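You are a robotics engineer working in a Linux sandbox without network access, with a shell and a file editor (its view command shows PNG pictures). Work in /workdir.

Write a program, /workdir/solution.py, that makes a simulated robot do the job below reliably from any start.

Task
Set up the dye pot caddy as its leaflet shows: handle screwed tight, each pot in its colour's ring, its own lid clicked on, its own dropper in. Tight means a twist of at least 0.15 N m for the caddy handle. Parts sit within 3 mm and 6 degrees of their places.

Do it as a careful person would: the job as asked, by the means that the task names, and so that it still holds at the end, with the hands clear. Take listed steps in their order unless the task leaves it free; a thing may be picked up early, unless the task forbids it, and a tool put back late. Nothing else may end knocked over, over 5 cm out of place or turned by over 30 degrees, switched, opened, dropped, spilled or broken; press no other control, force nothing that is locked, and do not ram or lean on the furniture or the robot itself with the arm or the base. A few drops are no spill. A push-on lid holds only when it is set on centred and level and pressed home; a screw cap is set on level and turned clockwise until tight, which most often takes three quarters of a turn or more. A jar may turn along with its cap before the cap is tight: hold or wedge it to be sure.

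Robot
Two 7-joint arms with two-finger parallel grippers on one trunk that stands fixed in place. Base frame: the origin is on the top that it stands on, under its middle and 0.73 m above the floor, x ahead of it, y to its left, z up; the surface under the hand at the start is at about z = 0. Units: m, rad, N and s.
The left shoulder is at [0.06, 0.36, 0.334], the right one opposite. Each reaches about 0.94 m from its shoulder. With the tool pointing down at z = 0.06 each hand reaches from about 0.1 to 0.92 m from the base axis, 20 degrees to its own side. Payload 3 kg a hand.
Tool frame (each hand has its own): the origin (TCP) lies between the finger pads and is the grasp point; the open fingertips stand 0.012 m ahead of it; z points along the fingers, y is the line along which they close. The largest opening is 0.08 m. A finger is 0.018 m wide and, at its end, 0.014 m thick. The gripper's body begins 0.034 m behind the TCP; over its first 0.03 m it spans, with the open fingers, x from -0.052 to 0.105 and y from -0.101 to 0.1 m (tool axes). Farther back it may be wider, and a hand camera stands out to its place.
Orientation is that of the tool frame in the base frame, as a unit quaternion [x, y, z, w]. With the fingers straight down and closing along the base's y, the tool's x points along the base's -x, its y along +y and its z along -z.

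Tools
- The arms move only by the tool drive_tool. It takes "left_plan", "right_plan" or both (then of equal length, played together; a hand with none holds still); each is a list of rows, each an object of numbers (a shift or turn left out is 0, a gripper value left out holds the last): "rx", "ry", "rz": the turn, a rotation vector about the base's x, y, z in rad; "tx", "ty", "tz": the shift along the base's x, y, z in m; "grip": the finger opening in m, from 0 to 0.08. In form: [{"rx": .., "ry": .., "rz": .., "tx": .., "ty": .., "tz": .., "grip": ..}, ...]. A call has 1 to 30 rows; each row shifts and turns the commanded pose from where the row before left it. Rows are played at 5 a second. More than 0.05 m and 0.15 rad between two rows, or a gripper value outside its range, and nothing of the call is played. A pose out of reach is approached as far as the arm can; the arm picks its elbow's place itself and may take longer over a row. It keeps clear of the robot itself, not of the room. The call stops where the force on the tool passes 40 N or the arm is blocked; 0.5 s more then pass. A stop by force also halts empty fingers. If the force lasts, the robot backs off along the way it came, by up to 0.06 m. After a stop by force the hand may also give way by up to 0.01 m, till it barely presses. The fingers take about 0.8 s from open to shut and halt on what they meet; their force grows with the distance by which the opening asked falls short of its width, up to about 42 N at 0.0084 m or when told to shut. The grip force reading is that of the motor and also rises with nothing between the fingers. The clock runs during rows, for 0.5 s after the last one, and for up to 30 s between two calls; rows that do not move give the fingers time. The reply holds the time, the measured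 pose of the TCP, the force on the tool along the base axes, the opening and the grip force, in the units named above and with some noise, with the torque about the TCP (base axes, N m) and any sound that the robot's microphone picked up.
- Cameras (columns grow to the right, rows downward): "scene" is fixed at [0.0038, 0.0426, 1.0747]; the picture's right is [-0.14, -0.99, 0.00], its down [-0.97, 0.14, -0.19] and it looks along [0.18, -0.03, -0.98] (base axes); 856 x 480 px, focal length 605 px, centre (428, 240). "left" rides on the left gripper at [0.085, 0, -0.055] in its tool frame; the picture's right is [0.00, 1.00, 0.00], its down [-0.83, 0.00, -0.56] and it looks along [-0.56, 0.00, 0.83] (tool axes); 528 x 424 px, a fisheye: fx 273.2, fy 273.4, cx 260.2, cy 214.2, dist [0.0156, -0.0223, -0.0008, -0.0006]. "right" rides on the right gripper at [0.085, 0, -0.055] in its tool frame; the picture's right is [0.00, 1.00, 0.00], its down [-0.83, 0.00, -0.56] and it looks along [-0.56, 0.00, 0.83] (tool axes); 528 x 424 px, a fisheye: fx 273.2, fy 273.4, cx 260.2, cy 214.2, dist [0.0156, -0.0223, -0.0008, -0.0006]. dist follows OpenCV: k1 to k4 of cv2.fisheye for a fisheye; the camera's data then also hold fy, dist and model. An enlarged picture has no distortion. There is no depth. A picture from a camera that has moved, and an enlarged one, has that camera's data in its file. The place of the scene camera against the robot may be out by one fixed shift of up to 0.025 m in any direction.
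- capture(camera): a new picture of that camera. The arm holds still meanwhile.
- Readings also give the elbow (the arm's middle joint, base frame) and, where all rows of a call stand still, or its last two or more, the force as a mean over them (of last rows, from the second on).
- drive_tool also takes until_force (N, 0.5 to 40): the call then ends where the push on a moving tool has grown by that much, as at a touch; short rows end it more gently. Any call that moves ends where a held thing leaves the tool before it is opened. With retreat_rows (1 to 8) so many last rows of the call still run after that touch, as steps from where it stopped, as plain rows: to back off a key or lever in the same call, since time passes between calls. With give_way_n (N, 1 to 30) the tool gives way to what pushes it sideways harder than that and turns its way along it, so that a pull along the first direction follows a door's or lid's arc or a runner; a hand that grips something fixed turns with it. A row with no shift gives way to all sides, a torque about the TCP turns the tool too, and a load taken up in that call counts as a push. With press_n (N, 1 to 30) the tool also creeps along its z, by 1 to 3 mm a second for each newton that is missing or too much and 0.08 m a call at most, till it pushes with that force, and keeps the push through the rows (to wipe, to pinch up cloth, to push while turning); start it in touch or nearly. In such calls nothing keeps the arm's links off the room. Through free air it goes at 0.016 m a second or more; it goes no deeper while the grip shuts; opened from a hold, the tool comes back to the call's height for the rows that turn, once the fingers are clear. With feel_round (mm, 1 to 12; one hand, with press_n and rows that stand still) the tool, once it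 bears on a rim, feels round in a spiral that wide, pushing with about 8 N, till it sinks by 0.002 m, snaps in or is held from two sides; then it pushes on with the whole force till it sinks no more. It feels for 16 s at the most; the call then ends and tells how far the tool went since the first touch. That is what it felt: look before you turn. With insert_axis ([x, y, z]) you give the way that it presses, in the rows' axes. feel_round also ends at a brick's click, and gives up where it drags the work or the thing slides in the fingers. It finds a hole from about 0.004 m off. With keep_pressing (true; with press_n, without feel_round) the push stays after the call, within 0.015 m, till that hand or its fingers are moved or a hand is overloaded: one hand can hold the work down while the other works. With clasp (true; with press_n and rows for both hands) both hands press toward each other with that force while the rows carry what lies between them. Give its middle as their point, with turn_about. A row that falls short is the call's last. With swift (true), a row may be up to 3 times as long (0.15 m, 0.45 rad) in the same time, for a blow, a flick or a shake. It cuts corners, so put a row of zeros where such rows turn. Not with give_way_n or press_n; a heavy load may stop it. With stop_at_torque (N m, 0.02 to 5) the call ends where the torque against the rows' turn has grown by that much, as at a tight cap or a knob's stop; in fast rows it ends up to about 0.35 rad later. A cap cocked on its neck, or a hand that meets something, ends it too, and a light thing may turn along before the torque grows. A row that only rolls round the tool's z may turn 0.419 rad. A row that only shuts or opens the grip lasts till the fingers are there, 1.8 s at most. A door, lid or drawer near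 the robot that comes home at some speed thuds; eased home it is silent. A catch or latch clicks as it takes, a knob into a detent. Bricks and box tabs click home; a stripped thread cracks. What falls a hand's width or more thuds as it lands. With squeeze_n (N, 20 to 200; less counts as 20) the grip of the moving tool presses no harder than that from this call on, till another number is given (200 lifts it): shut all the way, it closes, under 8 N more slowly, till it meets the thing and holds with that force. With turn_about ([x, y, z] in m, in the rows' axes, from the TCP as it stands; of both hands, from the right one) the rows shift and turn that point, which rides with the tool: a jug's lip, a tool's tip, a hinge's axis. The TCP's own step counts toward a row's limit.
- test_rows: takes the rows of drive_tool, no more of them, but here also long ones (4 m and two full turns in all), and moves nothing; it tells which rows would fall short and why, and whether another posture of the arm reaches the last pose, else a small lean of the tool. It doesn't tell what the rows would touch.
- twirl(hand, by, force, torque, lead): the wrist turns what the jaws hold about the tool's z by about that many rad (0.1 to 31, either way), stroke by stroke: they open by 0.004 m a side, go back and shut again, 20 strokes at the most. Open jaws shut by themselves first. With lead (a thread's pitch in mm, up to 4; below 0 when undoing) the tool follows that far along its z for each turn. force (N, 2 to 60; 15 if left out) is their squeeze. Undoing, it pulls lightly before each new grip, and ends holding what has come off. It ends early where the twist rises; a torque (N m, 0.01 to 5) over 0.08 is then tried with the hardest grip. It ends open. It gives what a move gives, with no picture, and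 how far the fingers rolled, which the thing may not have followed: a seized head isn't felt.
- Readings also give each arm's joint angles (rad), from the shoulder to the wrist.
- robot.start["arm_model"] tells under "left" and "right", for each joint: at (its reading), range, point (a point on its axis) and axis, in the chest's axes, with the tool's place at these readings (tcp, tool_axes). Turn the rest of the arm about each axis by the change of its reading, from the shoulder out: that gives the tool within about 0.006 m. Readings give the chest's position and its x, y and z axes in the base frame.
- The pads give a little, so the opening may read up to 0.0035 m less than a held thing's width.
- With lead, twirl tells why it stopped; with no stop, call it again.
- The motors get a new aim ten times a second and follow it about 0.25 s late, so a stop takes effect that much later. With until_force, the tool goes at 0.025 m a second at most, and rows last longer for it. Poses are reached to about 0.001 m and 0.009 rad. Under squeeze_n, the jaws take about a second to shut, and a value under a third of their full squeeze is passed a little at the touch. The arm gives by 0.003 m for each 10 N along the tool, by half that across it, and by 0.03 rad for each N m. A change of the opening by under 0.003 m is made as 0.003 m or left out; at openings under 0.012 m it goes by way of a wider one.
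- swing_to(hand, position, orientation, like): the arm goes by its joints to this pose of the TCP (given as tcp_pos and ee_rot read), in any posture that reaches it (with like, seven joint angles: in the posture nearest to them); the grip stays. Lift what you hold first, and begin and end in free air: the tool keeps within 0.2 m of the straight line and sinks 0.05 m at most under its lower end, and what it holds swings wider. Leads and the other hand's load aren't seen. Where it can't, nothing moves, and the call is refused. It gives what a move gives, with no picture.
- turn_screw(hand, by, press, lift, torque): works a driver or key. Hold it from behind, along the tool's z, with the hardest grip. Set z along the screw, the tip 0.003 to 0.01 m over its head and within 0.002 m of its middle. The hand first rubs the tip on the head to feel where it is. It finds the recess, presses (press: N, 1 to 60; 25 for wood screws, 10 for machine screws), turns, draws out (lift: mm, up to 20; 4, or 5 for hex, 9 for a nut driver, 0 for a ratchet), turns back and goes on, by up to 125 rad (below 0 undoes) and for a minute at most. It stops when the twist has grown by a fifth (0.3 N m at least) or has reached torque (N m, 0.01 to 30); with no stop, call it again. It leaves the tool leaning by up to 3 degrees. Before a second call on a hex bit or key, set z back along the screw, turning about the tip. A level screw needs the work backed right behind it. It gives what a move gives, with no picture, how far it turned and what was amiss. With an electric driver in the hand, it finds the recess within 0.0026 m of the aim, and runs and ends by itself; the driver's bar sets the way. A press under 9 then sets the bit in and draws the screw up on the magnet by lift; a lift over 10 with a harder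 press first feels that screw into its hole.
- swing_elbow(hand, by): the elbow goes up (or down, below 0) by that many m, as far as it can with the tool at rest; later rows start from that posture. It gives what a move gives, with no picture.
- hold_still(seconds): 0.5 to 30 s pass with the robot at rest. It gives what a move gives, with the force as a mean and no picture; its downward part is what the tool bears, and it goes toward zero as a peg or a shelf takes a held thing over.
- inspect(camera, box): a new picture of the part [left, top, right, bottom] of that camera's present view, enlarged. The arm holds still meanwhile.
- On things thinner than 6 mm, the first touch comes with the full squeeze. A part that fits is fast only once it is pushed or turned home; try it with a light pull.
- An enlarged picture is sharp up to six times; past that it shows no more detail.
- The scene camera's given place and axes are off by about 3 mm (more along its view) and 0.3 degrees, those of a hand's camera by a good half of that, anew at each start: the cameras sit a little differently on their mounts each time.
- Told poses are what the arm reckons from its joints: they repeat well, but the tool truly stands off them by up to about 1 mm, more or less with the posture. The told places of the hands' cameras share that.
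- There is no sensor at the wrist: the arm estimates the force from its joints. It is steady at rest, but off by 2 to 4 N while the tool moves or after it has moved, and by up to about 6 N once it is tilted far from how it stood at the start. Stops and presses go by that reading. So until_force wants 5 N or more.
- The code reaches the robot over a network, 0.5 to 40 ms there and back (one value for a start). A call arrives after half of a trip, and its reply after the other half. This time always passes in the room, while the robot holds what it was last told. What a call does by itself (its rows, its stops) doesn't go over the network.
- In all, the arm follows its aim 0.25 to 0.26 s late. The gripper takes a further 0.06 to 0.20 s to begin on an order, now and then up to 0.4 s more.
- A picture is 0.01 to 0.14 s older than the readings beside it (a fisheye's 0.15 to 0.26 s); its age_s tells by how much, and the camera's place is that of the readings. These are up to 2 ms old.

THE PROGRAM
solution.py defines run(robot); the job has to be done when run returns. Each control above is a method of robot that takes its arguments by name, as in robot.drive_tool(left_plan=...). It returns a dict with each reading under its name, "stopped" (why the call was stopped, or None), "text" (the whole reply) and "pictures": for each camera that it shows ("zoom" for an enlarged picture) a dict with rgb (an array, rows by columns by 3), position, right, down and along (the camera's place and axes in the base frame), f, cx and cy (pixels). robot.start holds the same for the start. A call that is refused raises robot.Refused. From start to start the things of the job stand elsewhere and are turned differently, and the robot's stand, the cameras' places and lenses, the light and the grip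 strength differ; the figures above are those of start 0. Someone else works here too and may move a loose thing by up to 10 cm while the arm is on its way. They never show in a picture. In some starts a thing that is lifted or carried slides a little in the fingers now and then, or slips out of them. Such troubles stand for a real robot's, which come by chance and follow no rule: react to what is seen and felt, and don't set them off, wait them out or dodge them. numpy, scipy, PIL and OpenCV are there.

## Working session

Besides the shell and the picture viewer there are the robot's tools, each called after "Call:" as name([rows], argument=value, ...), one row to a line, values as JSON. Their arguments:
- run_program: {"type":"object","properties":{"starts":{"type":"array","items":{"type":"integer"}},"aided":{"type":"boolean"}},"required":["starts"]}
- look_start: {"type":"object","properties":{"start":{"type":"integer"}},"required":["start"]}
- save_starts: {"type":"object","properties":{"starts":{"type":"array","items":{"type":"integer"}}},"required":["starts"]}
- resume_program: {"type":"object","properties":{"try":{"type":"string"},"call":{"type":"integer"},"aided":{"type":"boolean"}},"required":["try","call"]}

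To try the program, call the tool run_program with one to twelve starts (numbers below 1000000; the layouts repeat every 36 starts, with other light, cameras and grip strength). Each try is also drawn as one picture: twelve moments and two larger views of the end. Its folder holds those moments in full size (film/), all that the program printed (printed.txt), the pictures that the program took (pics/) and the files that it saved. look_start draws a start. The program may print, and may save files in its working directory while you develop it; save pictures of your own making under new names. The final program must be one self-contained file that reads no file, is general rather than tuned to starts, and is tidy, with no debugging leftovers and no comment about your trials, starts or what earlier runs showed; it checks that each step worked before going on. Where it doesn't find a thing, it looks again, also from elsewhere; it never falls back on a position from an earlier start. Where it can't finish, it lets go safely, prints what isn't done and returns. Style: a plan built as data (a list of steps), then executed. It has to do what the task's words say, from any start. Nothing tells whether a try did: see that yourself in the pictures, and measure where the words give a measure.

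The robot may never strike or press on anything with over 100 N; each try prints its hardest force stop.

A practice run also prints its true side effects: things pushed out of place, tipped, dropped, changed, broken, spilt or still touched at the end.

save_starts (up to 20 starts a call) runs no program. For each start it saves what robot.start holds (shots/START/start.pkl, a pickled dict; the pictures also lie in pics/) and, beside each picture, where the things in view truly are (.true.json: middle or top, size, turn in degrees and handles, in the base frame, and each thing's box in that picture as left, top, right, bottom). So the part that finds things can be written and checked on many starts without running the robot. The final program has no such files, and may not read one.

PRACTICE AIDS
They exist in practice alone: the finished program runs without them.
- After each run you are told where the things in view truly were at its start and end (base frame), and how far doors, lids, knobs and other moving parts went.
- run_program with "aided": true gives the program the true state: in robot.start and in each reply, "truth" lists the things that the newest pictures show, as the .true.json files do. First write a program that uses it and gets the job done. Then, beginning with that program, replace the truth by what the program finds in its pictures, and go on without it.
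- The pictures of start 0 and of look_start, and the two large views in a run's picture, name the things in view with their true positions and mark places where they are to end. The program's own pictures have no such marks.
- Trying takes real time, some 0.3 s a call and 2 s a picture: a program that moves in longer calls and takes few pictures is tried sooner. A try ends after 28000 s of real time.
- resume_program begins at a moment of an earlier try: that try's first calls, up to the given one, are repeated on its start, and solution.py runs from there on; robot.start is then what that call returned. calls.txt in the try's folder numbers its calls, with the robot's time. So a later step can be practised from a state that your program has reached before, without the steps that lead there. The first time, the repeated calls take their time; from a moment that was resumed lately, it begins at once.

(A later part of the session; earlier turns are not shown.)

View /workdir/runs/052_start447/film.png

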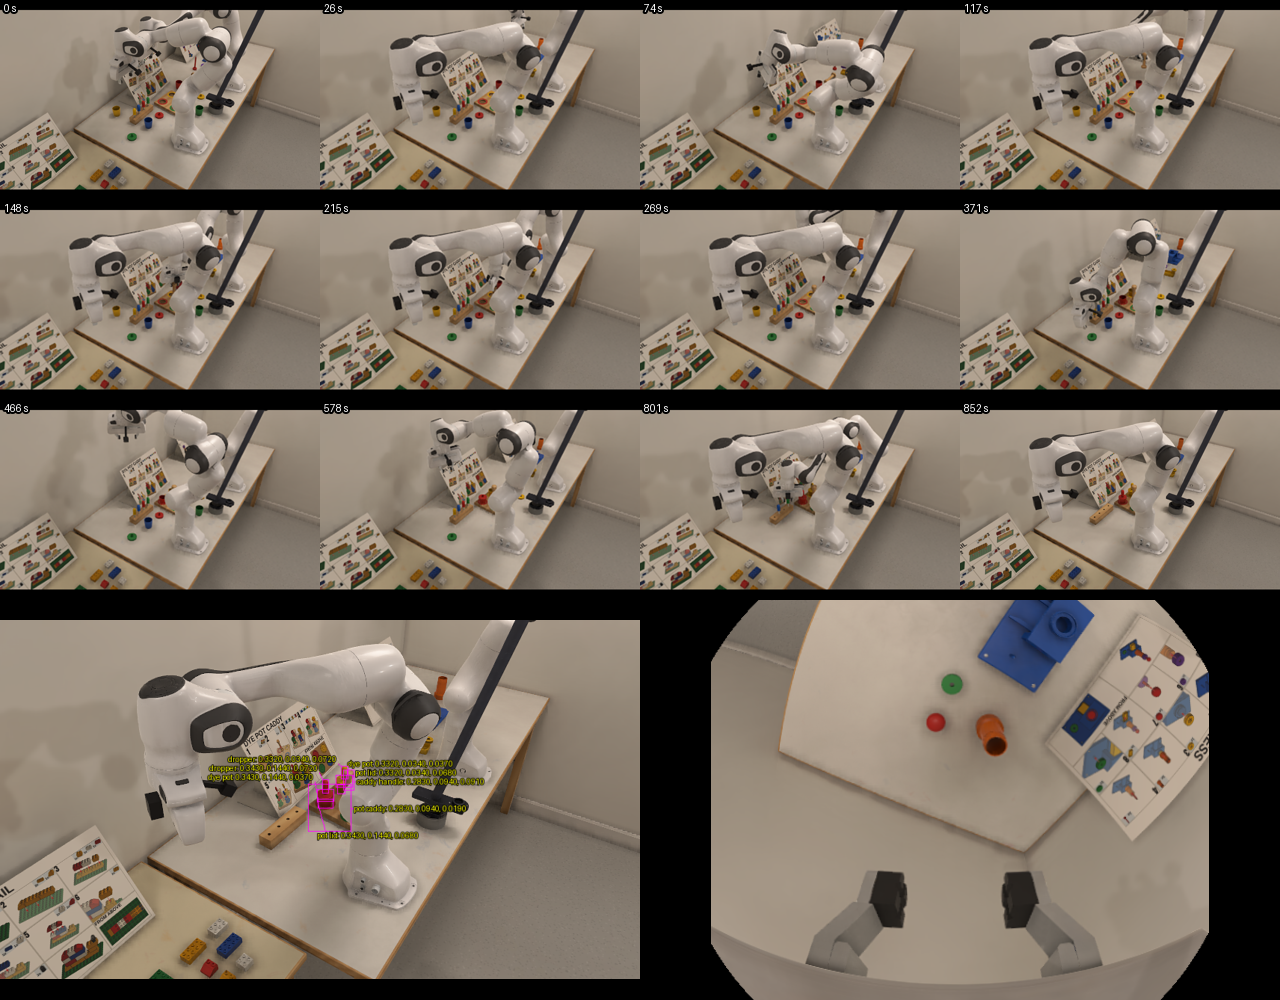

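View /tmp/sheet.png

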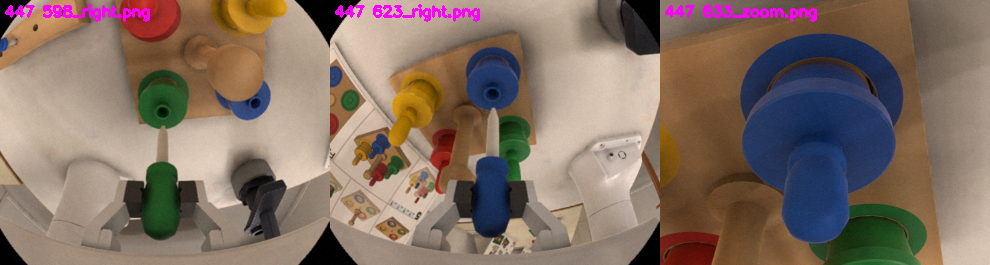

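View /tmp/ends.png

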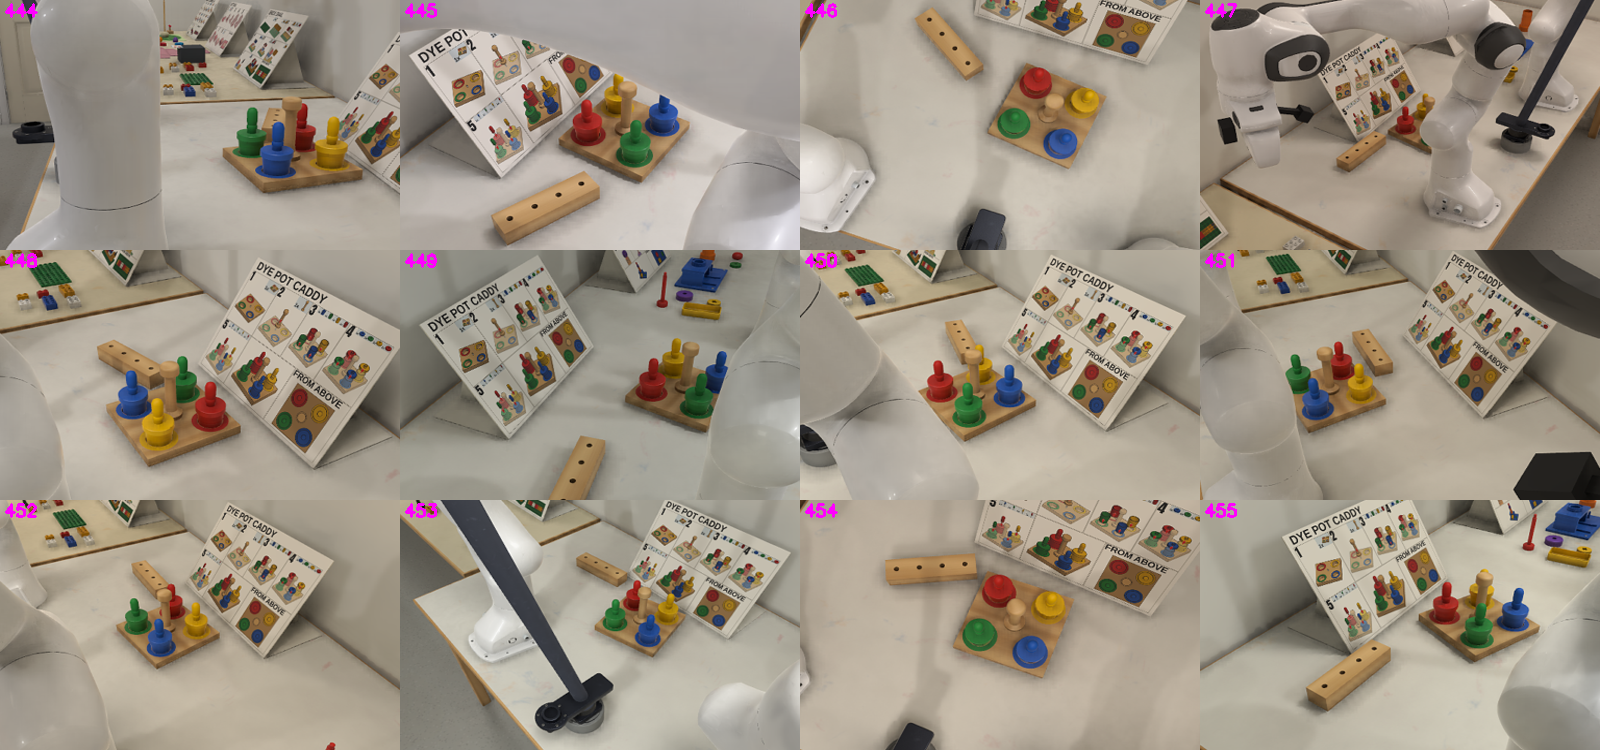

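```bash
cd /workdir && cat dev/ends.py dev/lasts.py && ls runs/052_start447/pics | grep png | tail -16
```

```text
import cv2,glob,sys,numpy as np
ims=[]
for R in sorted(glob.glob(f'runs/{sys.argv[1]}_start*')):
    im=cv2.imread(sorted(glob.glob(R+'/film/*.png'))[-1]); h,w=im.shape[:2]
    im=cv2.resize(im[h//6:h*5//6,w//5:w*4//5],(400,250),interpolation=cv2.INTER_CUBIC); cv2.putText(im,R[-3:],(4,16),0,.55,(255,0,255),2); ims.append(im)
cv2.imwrite('/tmp/ends.png',np.vstack([np.hstack(ims[k:k+4]) for k in (0,4,8)]))
import cv2,glob,sys,numpy as np
rows=[]
for s in sys.argv[2:]:
    fs=sorted(glob.glob(f'runs/{sys.argv[1]}_start{s}/pics/*.png'),key=lambda f:int(f.split('/')[-1].split('_')[0]))
    full=[f for f in fs if 'zoom' not in f]; ims=[]
    for f in (full[-3],full[-1],fs[-1]):
        im=cv2.resize(cv2.imread(f),(330,265)); cv2.putText(im,f'{s} '+f.split('/')[-1],(4,16),0,.5,(255,0,255),2); ims.append(im)
    rows.append(np.hstack(ims))
cv2.imwrite('/tmp/sheet.png',np.vstack(rows))
591_zoom.png
594_zoom.png
598_right.png
599_zoom.png
600_zoom.png
602_zoom.png
607_zoom.png
611_right.png
612_zoom.png
615_zoom.png
618_zoom.png
623_right.png
624_zoom.png
625_zoom.png
627_zoom.png
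633_zoom.png
```

```bash
cd /workdir && python - <<'E'
import cv2,numpy as np
R='runs/052_start447/pics/'
ims=[]
for f in ('607_zoom.png','611_right.png','623_right.png'):
    im=cv2.resize(cv2.imread(R+f),(528,424)); cv2.putText(im,f,(4,16),0,.5,(255,0,255),2); ims.append(im)
cv2.imwrite('/tmp/c447.png',np.hstack(ims))
E
grep -n "does not go home" -B32 -A10 solution.py | sed -n 1,110p; ls runs/052_start444/film
```

```text
1840-            raise Trouble('the fingers did not close on the handle')
1841-        arms.press(self.hand, 12)
1842-        before = self.tool
1843-        stopped = arms.roll(self.hand, -angle, step, press_n=12, stop_at_torque=twist)
1844-        self.turned += (turn_between(self.tool, before)[2] + .5) % (2 * np.pi) - .5
1845-        arms.ease(self.hand)
1846-        return 'torque' in (stopped or '')
1847-
1848-    # The steps
1849-
1850-    def start(self):
1851-        self.raise_hands()
1852-        self.survey()
1853-
1854-    def fit_part(self, part):
1855-        if part.home:
1856-            return
1857-        if not self.hold:
1858-            self.fetch(part)
1859-        for attempt in range(3):
1860-            if not self.take_stance(self.placing(self.hand, self.hold, self.world.place_of(part))):
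1861-                raise Blocked(f'the arm cannot bring the {part} to its place')
1862-            self.check_surroundings()
1863-            self.look_in_hand()
1864-            if self.seat(part, self.look_at_place(part), feel_round=attempt > 0):
1865-                part.home = True
1866-                self.failed.clear()
1867-                self.let_go()
1868-                if part.kind != 'handle':
1869-                    self.check_home(part)
1870-                return
1871-            self.back_out()
1872:        raise Trouble(f'the {part} does not go home')
1873-
1874-    def tighten(self):
1875-        """Screw the handle down, stroke by stroke, till the full twist comes at once, again and again."""
1876-        arms, handle = self.arms, self.world.handle
1877-        self.fit_part(handle)
1878-        handle.pose = self.world.place_of(handle)
1879-        grasp = grasps(handle)[0]
1880-        stance = self.take_stance([replace(one, cost=one.cost + .3 * (hand != self.hand), grasp=grasp)
1881-                                   for hand in HANDS for one in self.picking(handle, hand, grasp)])
1882-        if not stance:
00_0s.png
01_33s.png
02_71s.png
03_109s.png
04_153s.png
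05_218s.png
06_271s.png
07_387s.png
08_537s.png
09_709s.png
10_789s.png
11_882s.png
```

View /tmp/c447.png

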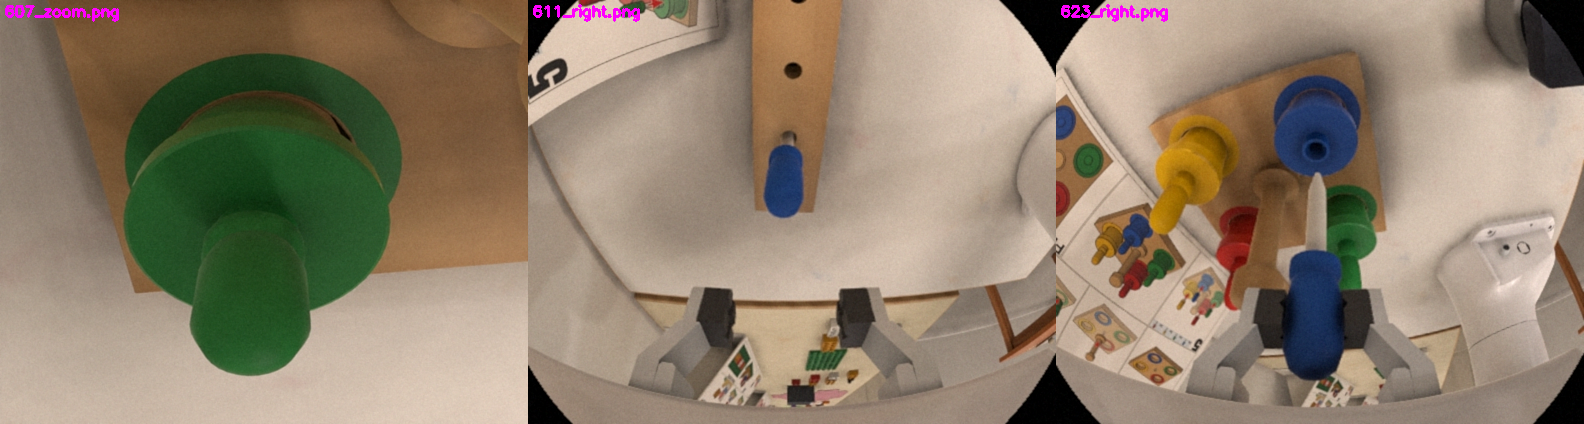

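View /workdir/runs/052_start444/film.png

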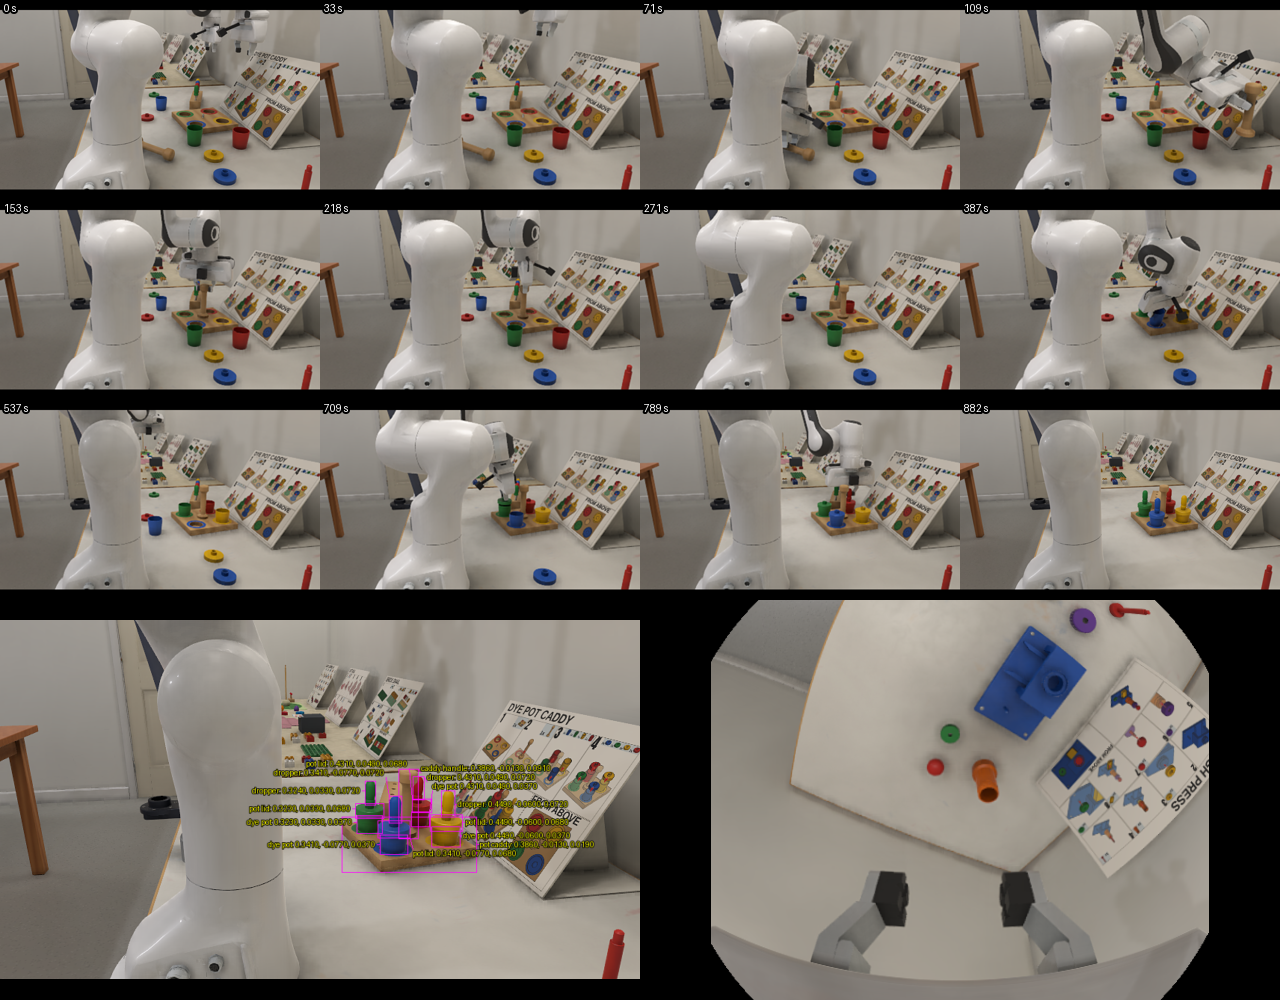

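```bash
cd /workdir && awk '$2>335 && $2<560' runs/052_start444/calls.txt | awk '{printf "%s:%s:%s  ",$1,$2,$4} END{print ""}' | fold -w 220; ls runs/052_start444/pics | grep png | awk -F_ '$1>255 && $1<420' | tr '\n' ' '; echo; sed -n '/def seat/,/def let_go/p' solution.py | head -90
```

```text
235:335.1:hold_still  236:335.1:capture  237:335.2:inspect  238:336.7:drive_tool  239:339.9:drive_tool  240:339.9:inspect  241:342.1:drive_tool  242:343.8:drive_tool  243:343.8:inspect  244:346.0:swing_to  245:347.2:swin
g_to  246:347.3:test_rows  247:348.3:hold_still  248:348.3:capture  249:348.4:inspect  250:348.5:inspect  251:350.4:drive_tool  252:352.4:drive_tool  253:353.7:drive_tool  254:355.0:drive_tool  255:356.1:drive_tool  256:
357.9:drive_tool  257:360.0:drive_tool  258:361.2:swing_to  259:361.2:test_rows  260:362.2:hold_still  261:362.2:capture  262:362.3:inspect  263:362.4:inspect  264:364.4:drive_tool  265:365.7:drive_tool  266:367.0:drive_
tool  267:368.1:drive_tool  268:369.9:drive_tool  269:386.6:drive_tool  270:388.7:drive_tool  271:388.8:test_rows  272:389.9:hold_still  273:389.9:capture  274:389.9:inspect  275:390.0:inspect  276:391.9:drive_tool  277:
393.1:drive_tool  278:394.8:drive_tool  279:411.5:drive_tool  280:413.4:drive_tool  281:415.4:swing_to  282:417.0:swing_to  283:417.0:test_rows  284:417.0:inspect  285:419.3:drive_tool  286:421.4:drive_tool  287:422.7:dr
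ive_tool  288:424.2:drive_tool  289:425.3:drive_tool  290:427.0:drive_tool  291:428.4:drive_tool  292:430.9:swing_to  293:432.2:swing_to  294:433.3:hold_still  295:433.3:capture  296:435.6:swing_to  297:436.6:hold_still 
 298:436.6:capture  299:438.4:swing_to  300:439.4:hold_still  301:439.4:capture  302:440.7:swing_to  303:441.7:hold_still  304:441.7:capture  305:443.9:swing_to  306:445.8:swing_to  307:448.1:swing_to  308:449.1:hold_sti
ll  309:449.1:capture  310:450.7:swing_to  311:451.8:hold_still  312:451.8:capture  313:453.3:swing_to  314:454.4:hold_still  315:454.4:capture  316:455.6:swing_to  317:456.7:hold_still  318:456.7:capture  319:469.4:swin
g_to  320:471.3:swing_to  321:473.2:drive_tool  322:475.8:swing_to  323:478.6:swing_to  324:478.6:test_rows  325:478.6:inspect  326:480.2:drive_tool  327:483.3:drive_tool  328:483.3:inspect  329:484.7:drive_tool  330:487
.1:drive_tool  331:488.8:drive_tool  332:488.8:inspect  333:491.5:swing_to  334:492.6:swing_to  335:494.1:hold_still  336:495.6:drive_tool  337:496.8:drive_tool  338:499.0:swing_to  339:500.1:hold_still  340:500.1:captur
e  341:502.4:swing_to  342:503.4:hold_still  343:503.4:capture  344:505.8:swing_to  345:506.8:hold_still  346:506.8:capture  347:508.1:swing_to  348:509.1:hold_still  349:509.1:capture  350:510.7:swing_to  351:512.7:swin
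g_to  352:515.1:swing_to  353:516.1:hold_still  354:516.1:capture  355:517.8:swing_to  356:518.9:hold_still  357:518.9:capture  358:520.5:swing_to  359:521.5:hold_still  360:521.5:capture  361:522.8:swing_to  362:523.8:h
old_still  363:523.8:capture  364:526.1:swing_to  365:527.1:hold_still  366:527.1:capture  367:530.6:swing_to  368:531.6:hold_still  369:531.7:capture  370:534.2:swing_to  371:535.2:hold_still  372:535.2:capture  373:536
.9:swing_to  374:537.9:hold_still  375:538.0:capture  376:541.2:swing_to  377:543.9:swing_to  378:545.7:swing_to  379:546.7:hold_still  380:546.7:capture  381:551.0:swing_to  382:552.0:hold_still  383:552.0:capture  384:
554.5:swing_to  385:555.6:hold_still  386:555.6:capture  387:557.3:swing_to  388:558.3:hold_still  389:558.3:capture  
257_zoom.png 262_right.png 263_zoom.png 264_zoom.png 273_zoom.png 277_right.png 278_zoom.png 282_zoom.png 285_zoom.png 290_right.png 291_zoom.png 292_zoom.png 304_right.png 305_zoom.png 306_zoom.png 317_right.png 318_zoom.png 319_zoom.png 329_zoom.png 341_right.png 344_right.png 347_right.png 350_right.png 355_left.png 358_left.png 361_left.png 365_left.png 372_zoom.png 376_zoom.png 380_zoom.png 388_right.png 391_right.png 394_right.png 398_right.png 403_left.png 406_left.png 409_left.png 412_left.png 415_left.png 418_left.png 
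    def seat(self, part, place, feel_round):
        """Push the held part home and tell whether it is: by its depth, or by the click of a lid."""
        def home():
            self.check_hold()
            if part.kind == 'lid':
                return (any('snap' in sound for sound in self.arms.heard)
                        or self.arms.push(self.hand) > 22 and self.height_over(place) < .001)
            return self.height_over(place) < min(depth / 2, .007)

        depth = part.spec.entry - part.spec.seat
        self.arms.heard.clear()
        self.lower(place, depth)
        if part.spec.tube and self.height_over(place) > depth - .02:
            return False
        pushes = (18, 27) if part.kind == 'lid' else (7,)
        for force in pushes:
            if not home():
                self.arms.press(self.hand, force)
        if feel_round and not part.spec.tube and not home():
            self.arms.press(self.hand, pushes[0], feel_round=4)
        return home()

    def free_turn(self, room, way):
        """How far the wrist can turn the tool, clockwise (way = -1) or back (way = 1)."""
        sign = way if self.hand == 'left' else -way
        joints = self.arms.joints(self.hand) + np.outer(np.arange(.1, 5, .1) * sign, np.eye(7)[6])
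        free = (room.of_arm(joints) > .008) & (joints[:, 6] > LOWEST[6] + .3) & (joints[:, 6] < HIGHEST[6] - .3)
        return .1 * np.cumprod(free).sum()

    def stroke(self, knob, angle, step, twist=TWIST):
        """Grip the knob, press on it and turn it clockwise. Tells whether the twist ended the turn."""
        arms, spec = self.arms, self.world.handle.spec
        self.glide(tool_pose(knob, heading(self.tool[:, 1]) - np.pi / 2, 0), .001)
        arms.grip(self.hand, 0, squeeze_n=spec.squeeze)
        if abs(arms.gap(self.hand) - spec.width) > .004:
            raise Trouble('the fingers did not close on the handle')
        arms.press(self.hand, 12)
        before = self.tool
        stopped = arms.roll(self.hand, -angle, step, press_n=12, stop_at_torque=twist)
        self.turned += (turn_between(self.tool, before)[2] + .5) % (2 * np.pi) - .5
        arms.ease(self.hand)
        return 'torque' in (stopped or '')

    # The steps

    def start(self):
        self.raise_hands()
        self.survey()

    def fit_part(self, part):
        if part.home:
            return
        if not self.hold:
            self.fetch(part)
        for attempt in range(3):
            if not self.take_stance(self.placing(self.hand, self.hold, self.world.place_of(part))):
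                raise Blocked(f'the arm cannot bring the {part} to its place')
            self.check_surroundings()
            self.look_in_hand()
            if self.seat(part, self.look_at_place(part), feel_round=attempt > 0):
                part.home = True
                self.failed.clear()
                self.let_go()
                if part.kind != 'handle':
                    self.check_home(part)
                return
            self.back_out()
        raise Trouble(f'the {part} does not go home')

    def tighten(self):
        """Screw the handle down, stroke by stroke, till the full twist comes at once, again and again."""
        arms, handle = self.arms, self.world.handle
        self.fit_part(handle)
        handle.pose = self.world.place_of(handle)
        grasp = grasps(handle)[0]
        stance = self.take_stance([replace(one, cost=one.cost + .3 * (hand != self.hand), grasp=grasp)
                                   for hand in HANDS for one in self.picking(handle, hand, grasp)])
        if not stance:
            raise Blocked('no arm reaches the handle on the caddy')
        self.look_at_caddy()
        knob = placed(self.world.place_of(handle), UP * (handle.spec.grip - .003))
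        self.way_out = pose_of(knob + UP * APPROACH, stance.path[-1, :3, :3])
        self.glide(shifted(self.way_out, UP * -.04), .001)
        arms.feel(self.hand, shifted(self.way_out, UP * -APPROACH), 9)
        room, stops, cocked = self.room(self.hand, .05, [handle]), 0, 0
        while stops < (2 if self.turned > THREAD else 6):       # the twist is only estimated: early stops count less
            arms.grip(self.hand, .05)
            if not stops or self.free_turn(room, -1) < 1:
                arms.roll(self.hand, self.free_turn(room, 1), .4)
            self.way_out = shifted(self.tool, UP * APPROACH)
```

```bash
cd /workdir && python - <<'E'
import cv2,numpy as np
R='runs/052_start444/pics/'
ims=[]
for f in ('282_zoom.png','285_zoom.png','290_right.png','291_zoom.png','304_right.png','305_zoom.png','317_right.png','318_zoom.png','329_zoom.png','372_zoom.png','376_zoom.png','380_zoom.png'):
    im=cv2.resize(cv2.imread(R+f),(396,318)); cv2.putText(im,f,(4,16),0,.5,(255,0,255),2); ims.append(im)
cv2.imwrite('/tmp/c444.png',np.vstack([np.hstack(ims[k:k+4]) for k in (0,4,8)]))
E
sed -n '/def look_in_hand/,/def look_at_place/p' solution.py | head -70
```

```text
    def look_in_hand(self):
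        """Measure how the held part sits between the fingers; it may have slid down or swung there."""
        def fitted(slide, swing):
            spread = [.001, .0003, .001, .004, .04 if part.spec.tube or swing else .012, 0]
            guess = shifted(tool @ pose_of(0, about_y(swing)) @ self.hold.pose, -UP * slide)
            pose = fit([picture], model, guess, np.kron(np.eye(2), tool[:3, :3]) * spread, CLOSE_REACHES[1:],
                       tool[:3, 3])
            return agreement(picture, model, pose, .0005) - .05 * bool(slide) - .12 * bool(swing), pose

        part, model, tool = self.hold.part, self.hold.part.whole_model, self.tool
        held = tool @ self.hold.pose
        picture = self.arms.picture(self.hand, np.r_[circles_of(model, held), circles_of(model, held) - .012 * UP])
        found = [fitted(slide, 0) for slide in SLIDES]
        if max(score for score, _ in found) < .65:
            found += [fitted(slide, swing) for slide in SLIDES[:6:2] for swing in SWINGS]
        score, pose = max(found, key=lambda one: one[0])
        moved = length(placed(pose - held, [[0, 0, 0], UP * part.spec.height])).max()
        if score > .4 and (part.spec.tube or moved > .002):     # a smaller change is within the error of this look
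            self.hold.pose = np.linalg.inv(tool) @ pose

    def look_at_caddy(self, colours=COLOURS):
        """Measure the caddy from close by, by these rings and what is in them."""
        world, model = self.world, self.world.caddy_model(colours)
        picture = self.close_up(model, world.caddy)
        caddy = fit([picture], model, world.caddy, [.006, .006, .0003, 0, 0, .05 * (len(colours) > 1)], CLOSE_REACHES)
        if agreement(picture, model, caddy, .0009) < .4:
            raise Trouble('the caddy is not where it was')
        world.caddy = caddy
        return picture

    def look_at_place(self, part):
```

View /tmp/c444.png

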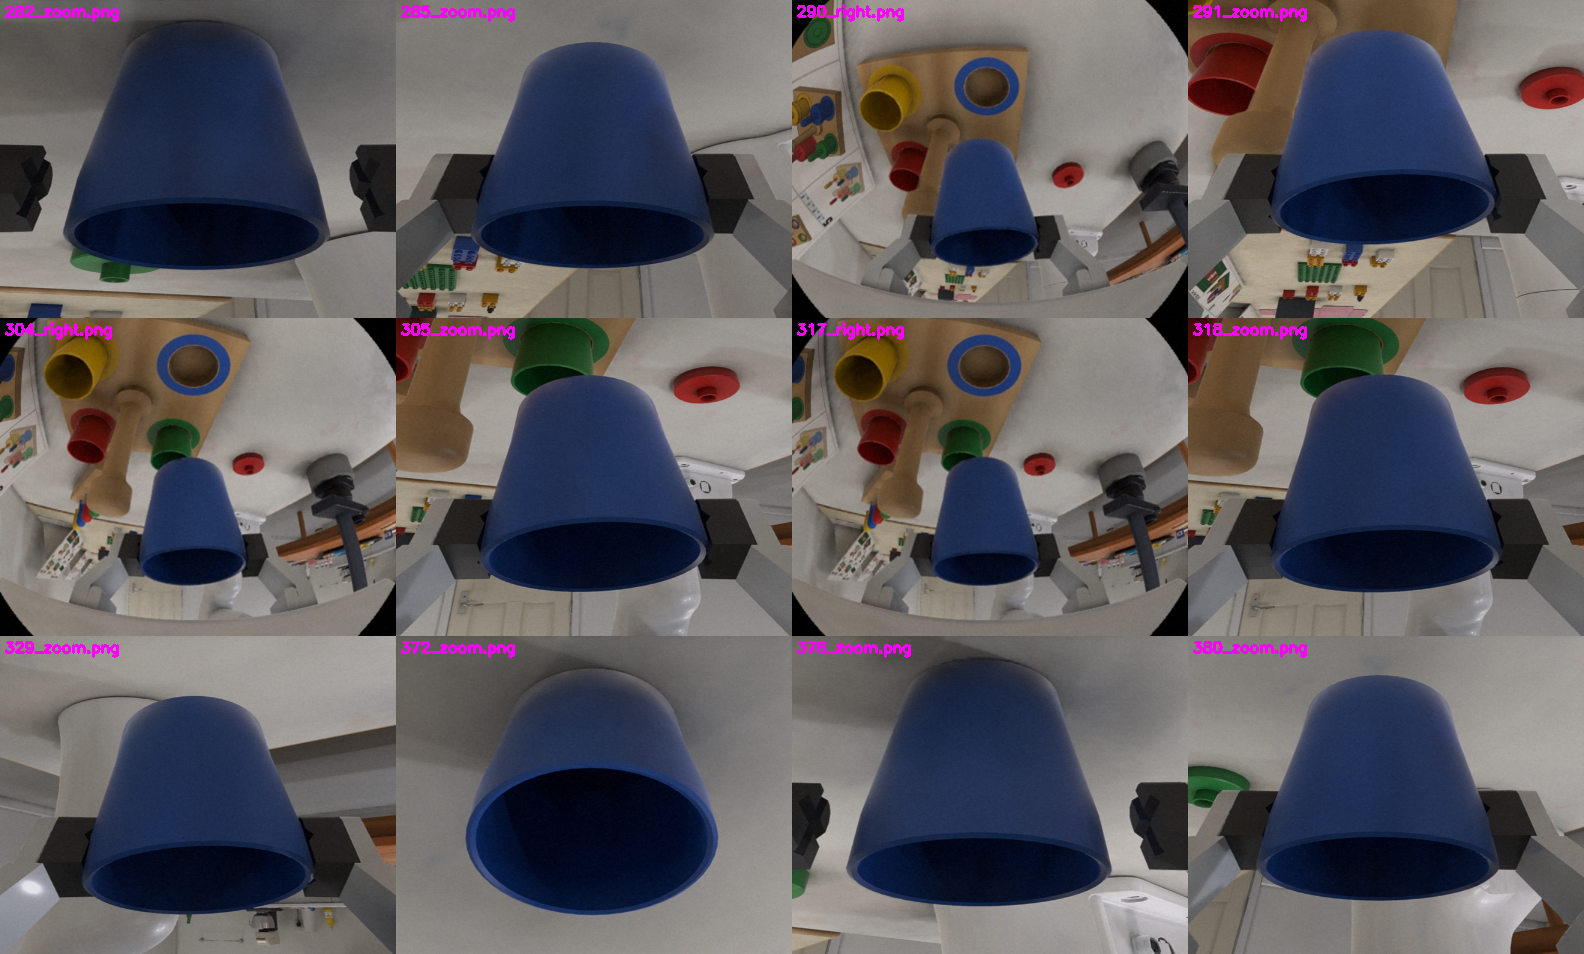

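```bash
cd /workdir && n=0; for d in runs/05[012]_start*; do cmp -s $d/solution.py solution.py && n=$((n+1)); done; echo "tries with this file: $n"; echo "slips: $(cat runs/05[012]_start*/printed.txt | grep -c 'slipped out')  in tries: $(grep -l 'slipped out' runs/05[012]_start*/printed.txt | wc -l)"; echo "finished: $(grep -l 'The caddy is set up' runs/05[012]_start*/printed.txt | wc -l)"; grep -v -e 'The caddy is set up' -e 'slipped out' runs/05[012]_start*/printed.txt | sed 's#runs/##; s#/printed.txt##'
```

```text
tries with this file: 36
slips: 15  in tries: 12
finished: 36
050_start422:click the blue lid on: the blue lid is not where it was
050_start428:click the blue lid on: the blue lid is not where it was
051_start432:set the green pot in its ring: something has been moved
051_start435:set the green pot in its ring: the green pot is not where it was
051_start435:click the yellow lid on: there is no room to put the yellow lid down
051_start437:set the green pot in its ring: something has been moved
051_start442:stand the handle on its stud: the handle is not where it was
051_start442:click the green lid on: there is no room to put the green lid down
052_start444:set the blue pot in its ring: the blue pot does not go home
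052_start447:set the red pot in its ring: something has been moved
052_start447:set the green pot in its ring: the green pot is not where it was
052_start450:click the green lid on: the green lid is not where it was
052_start453:click the green lid on: the fingers did not close on the green lid
```

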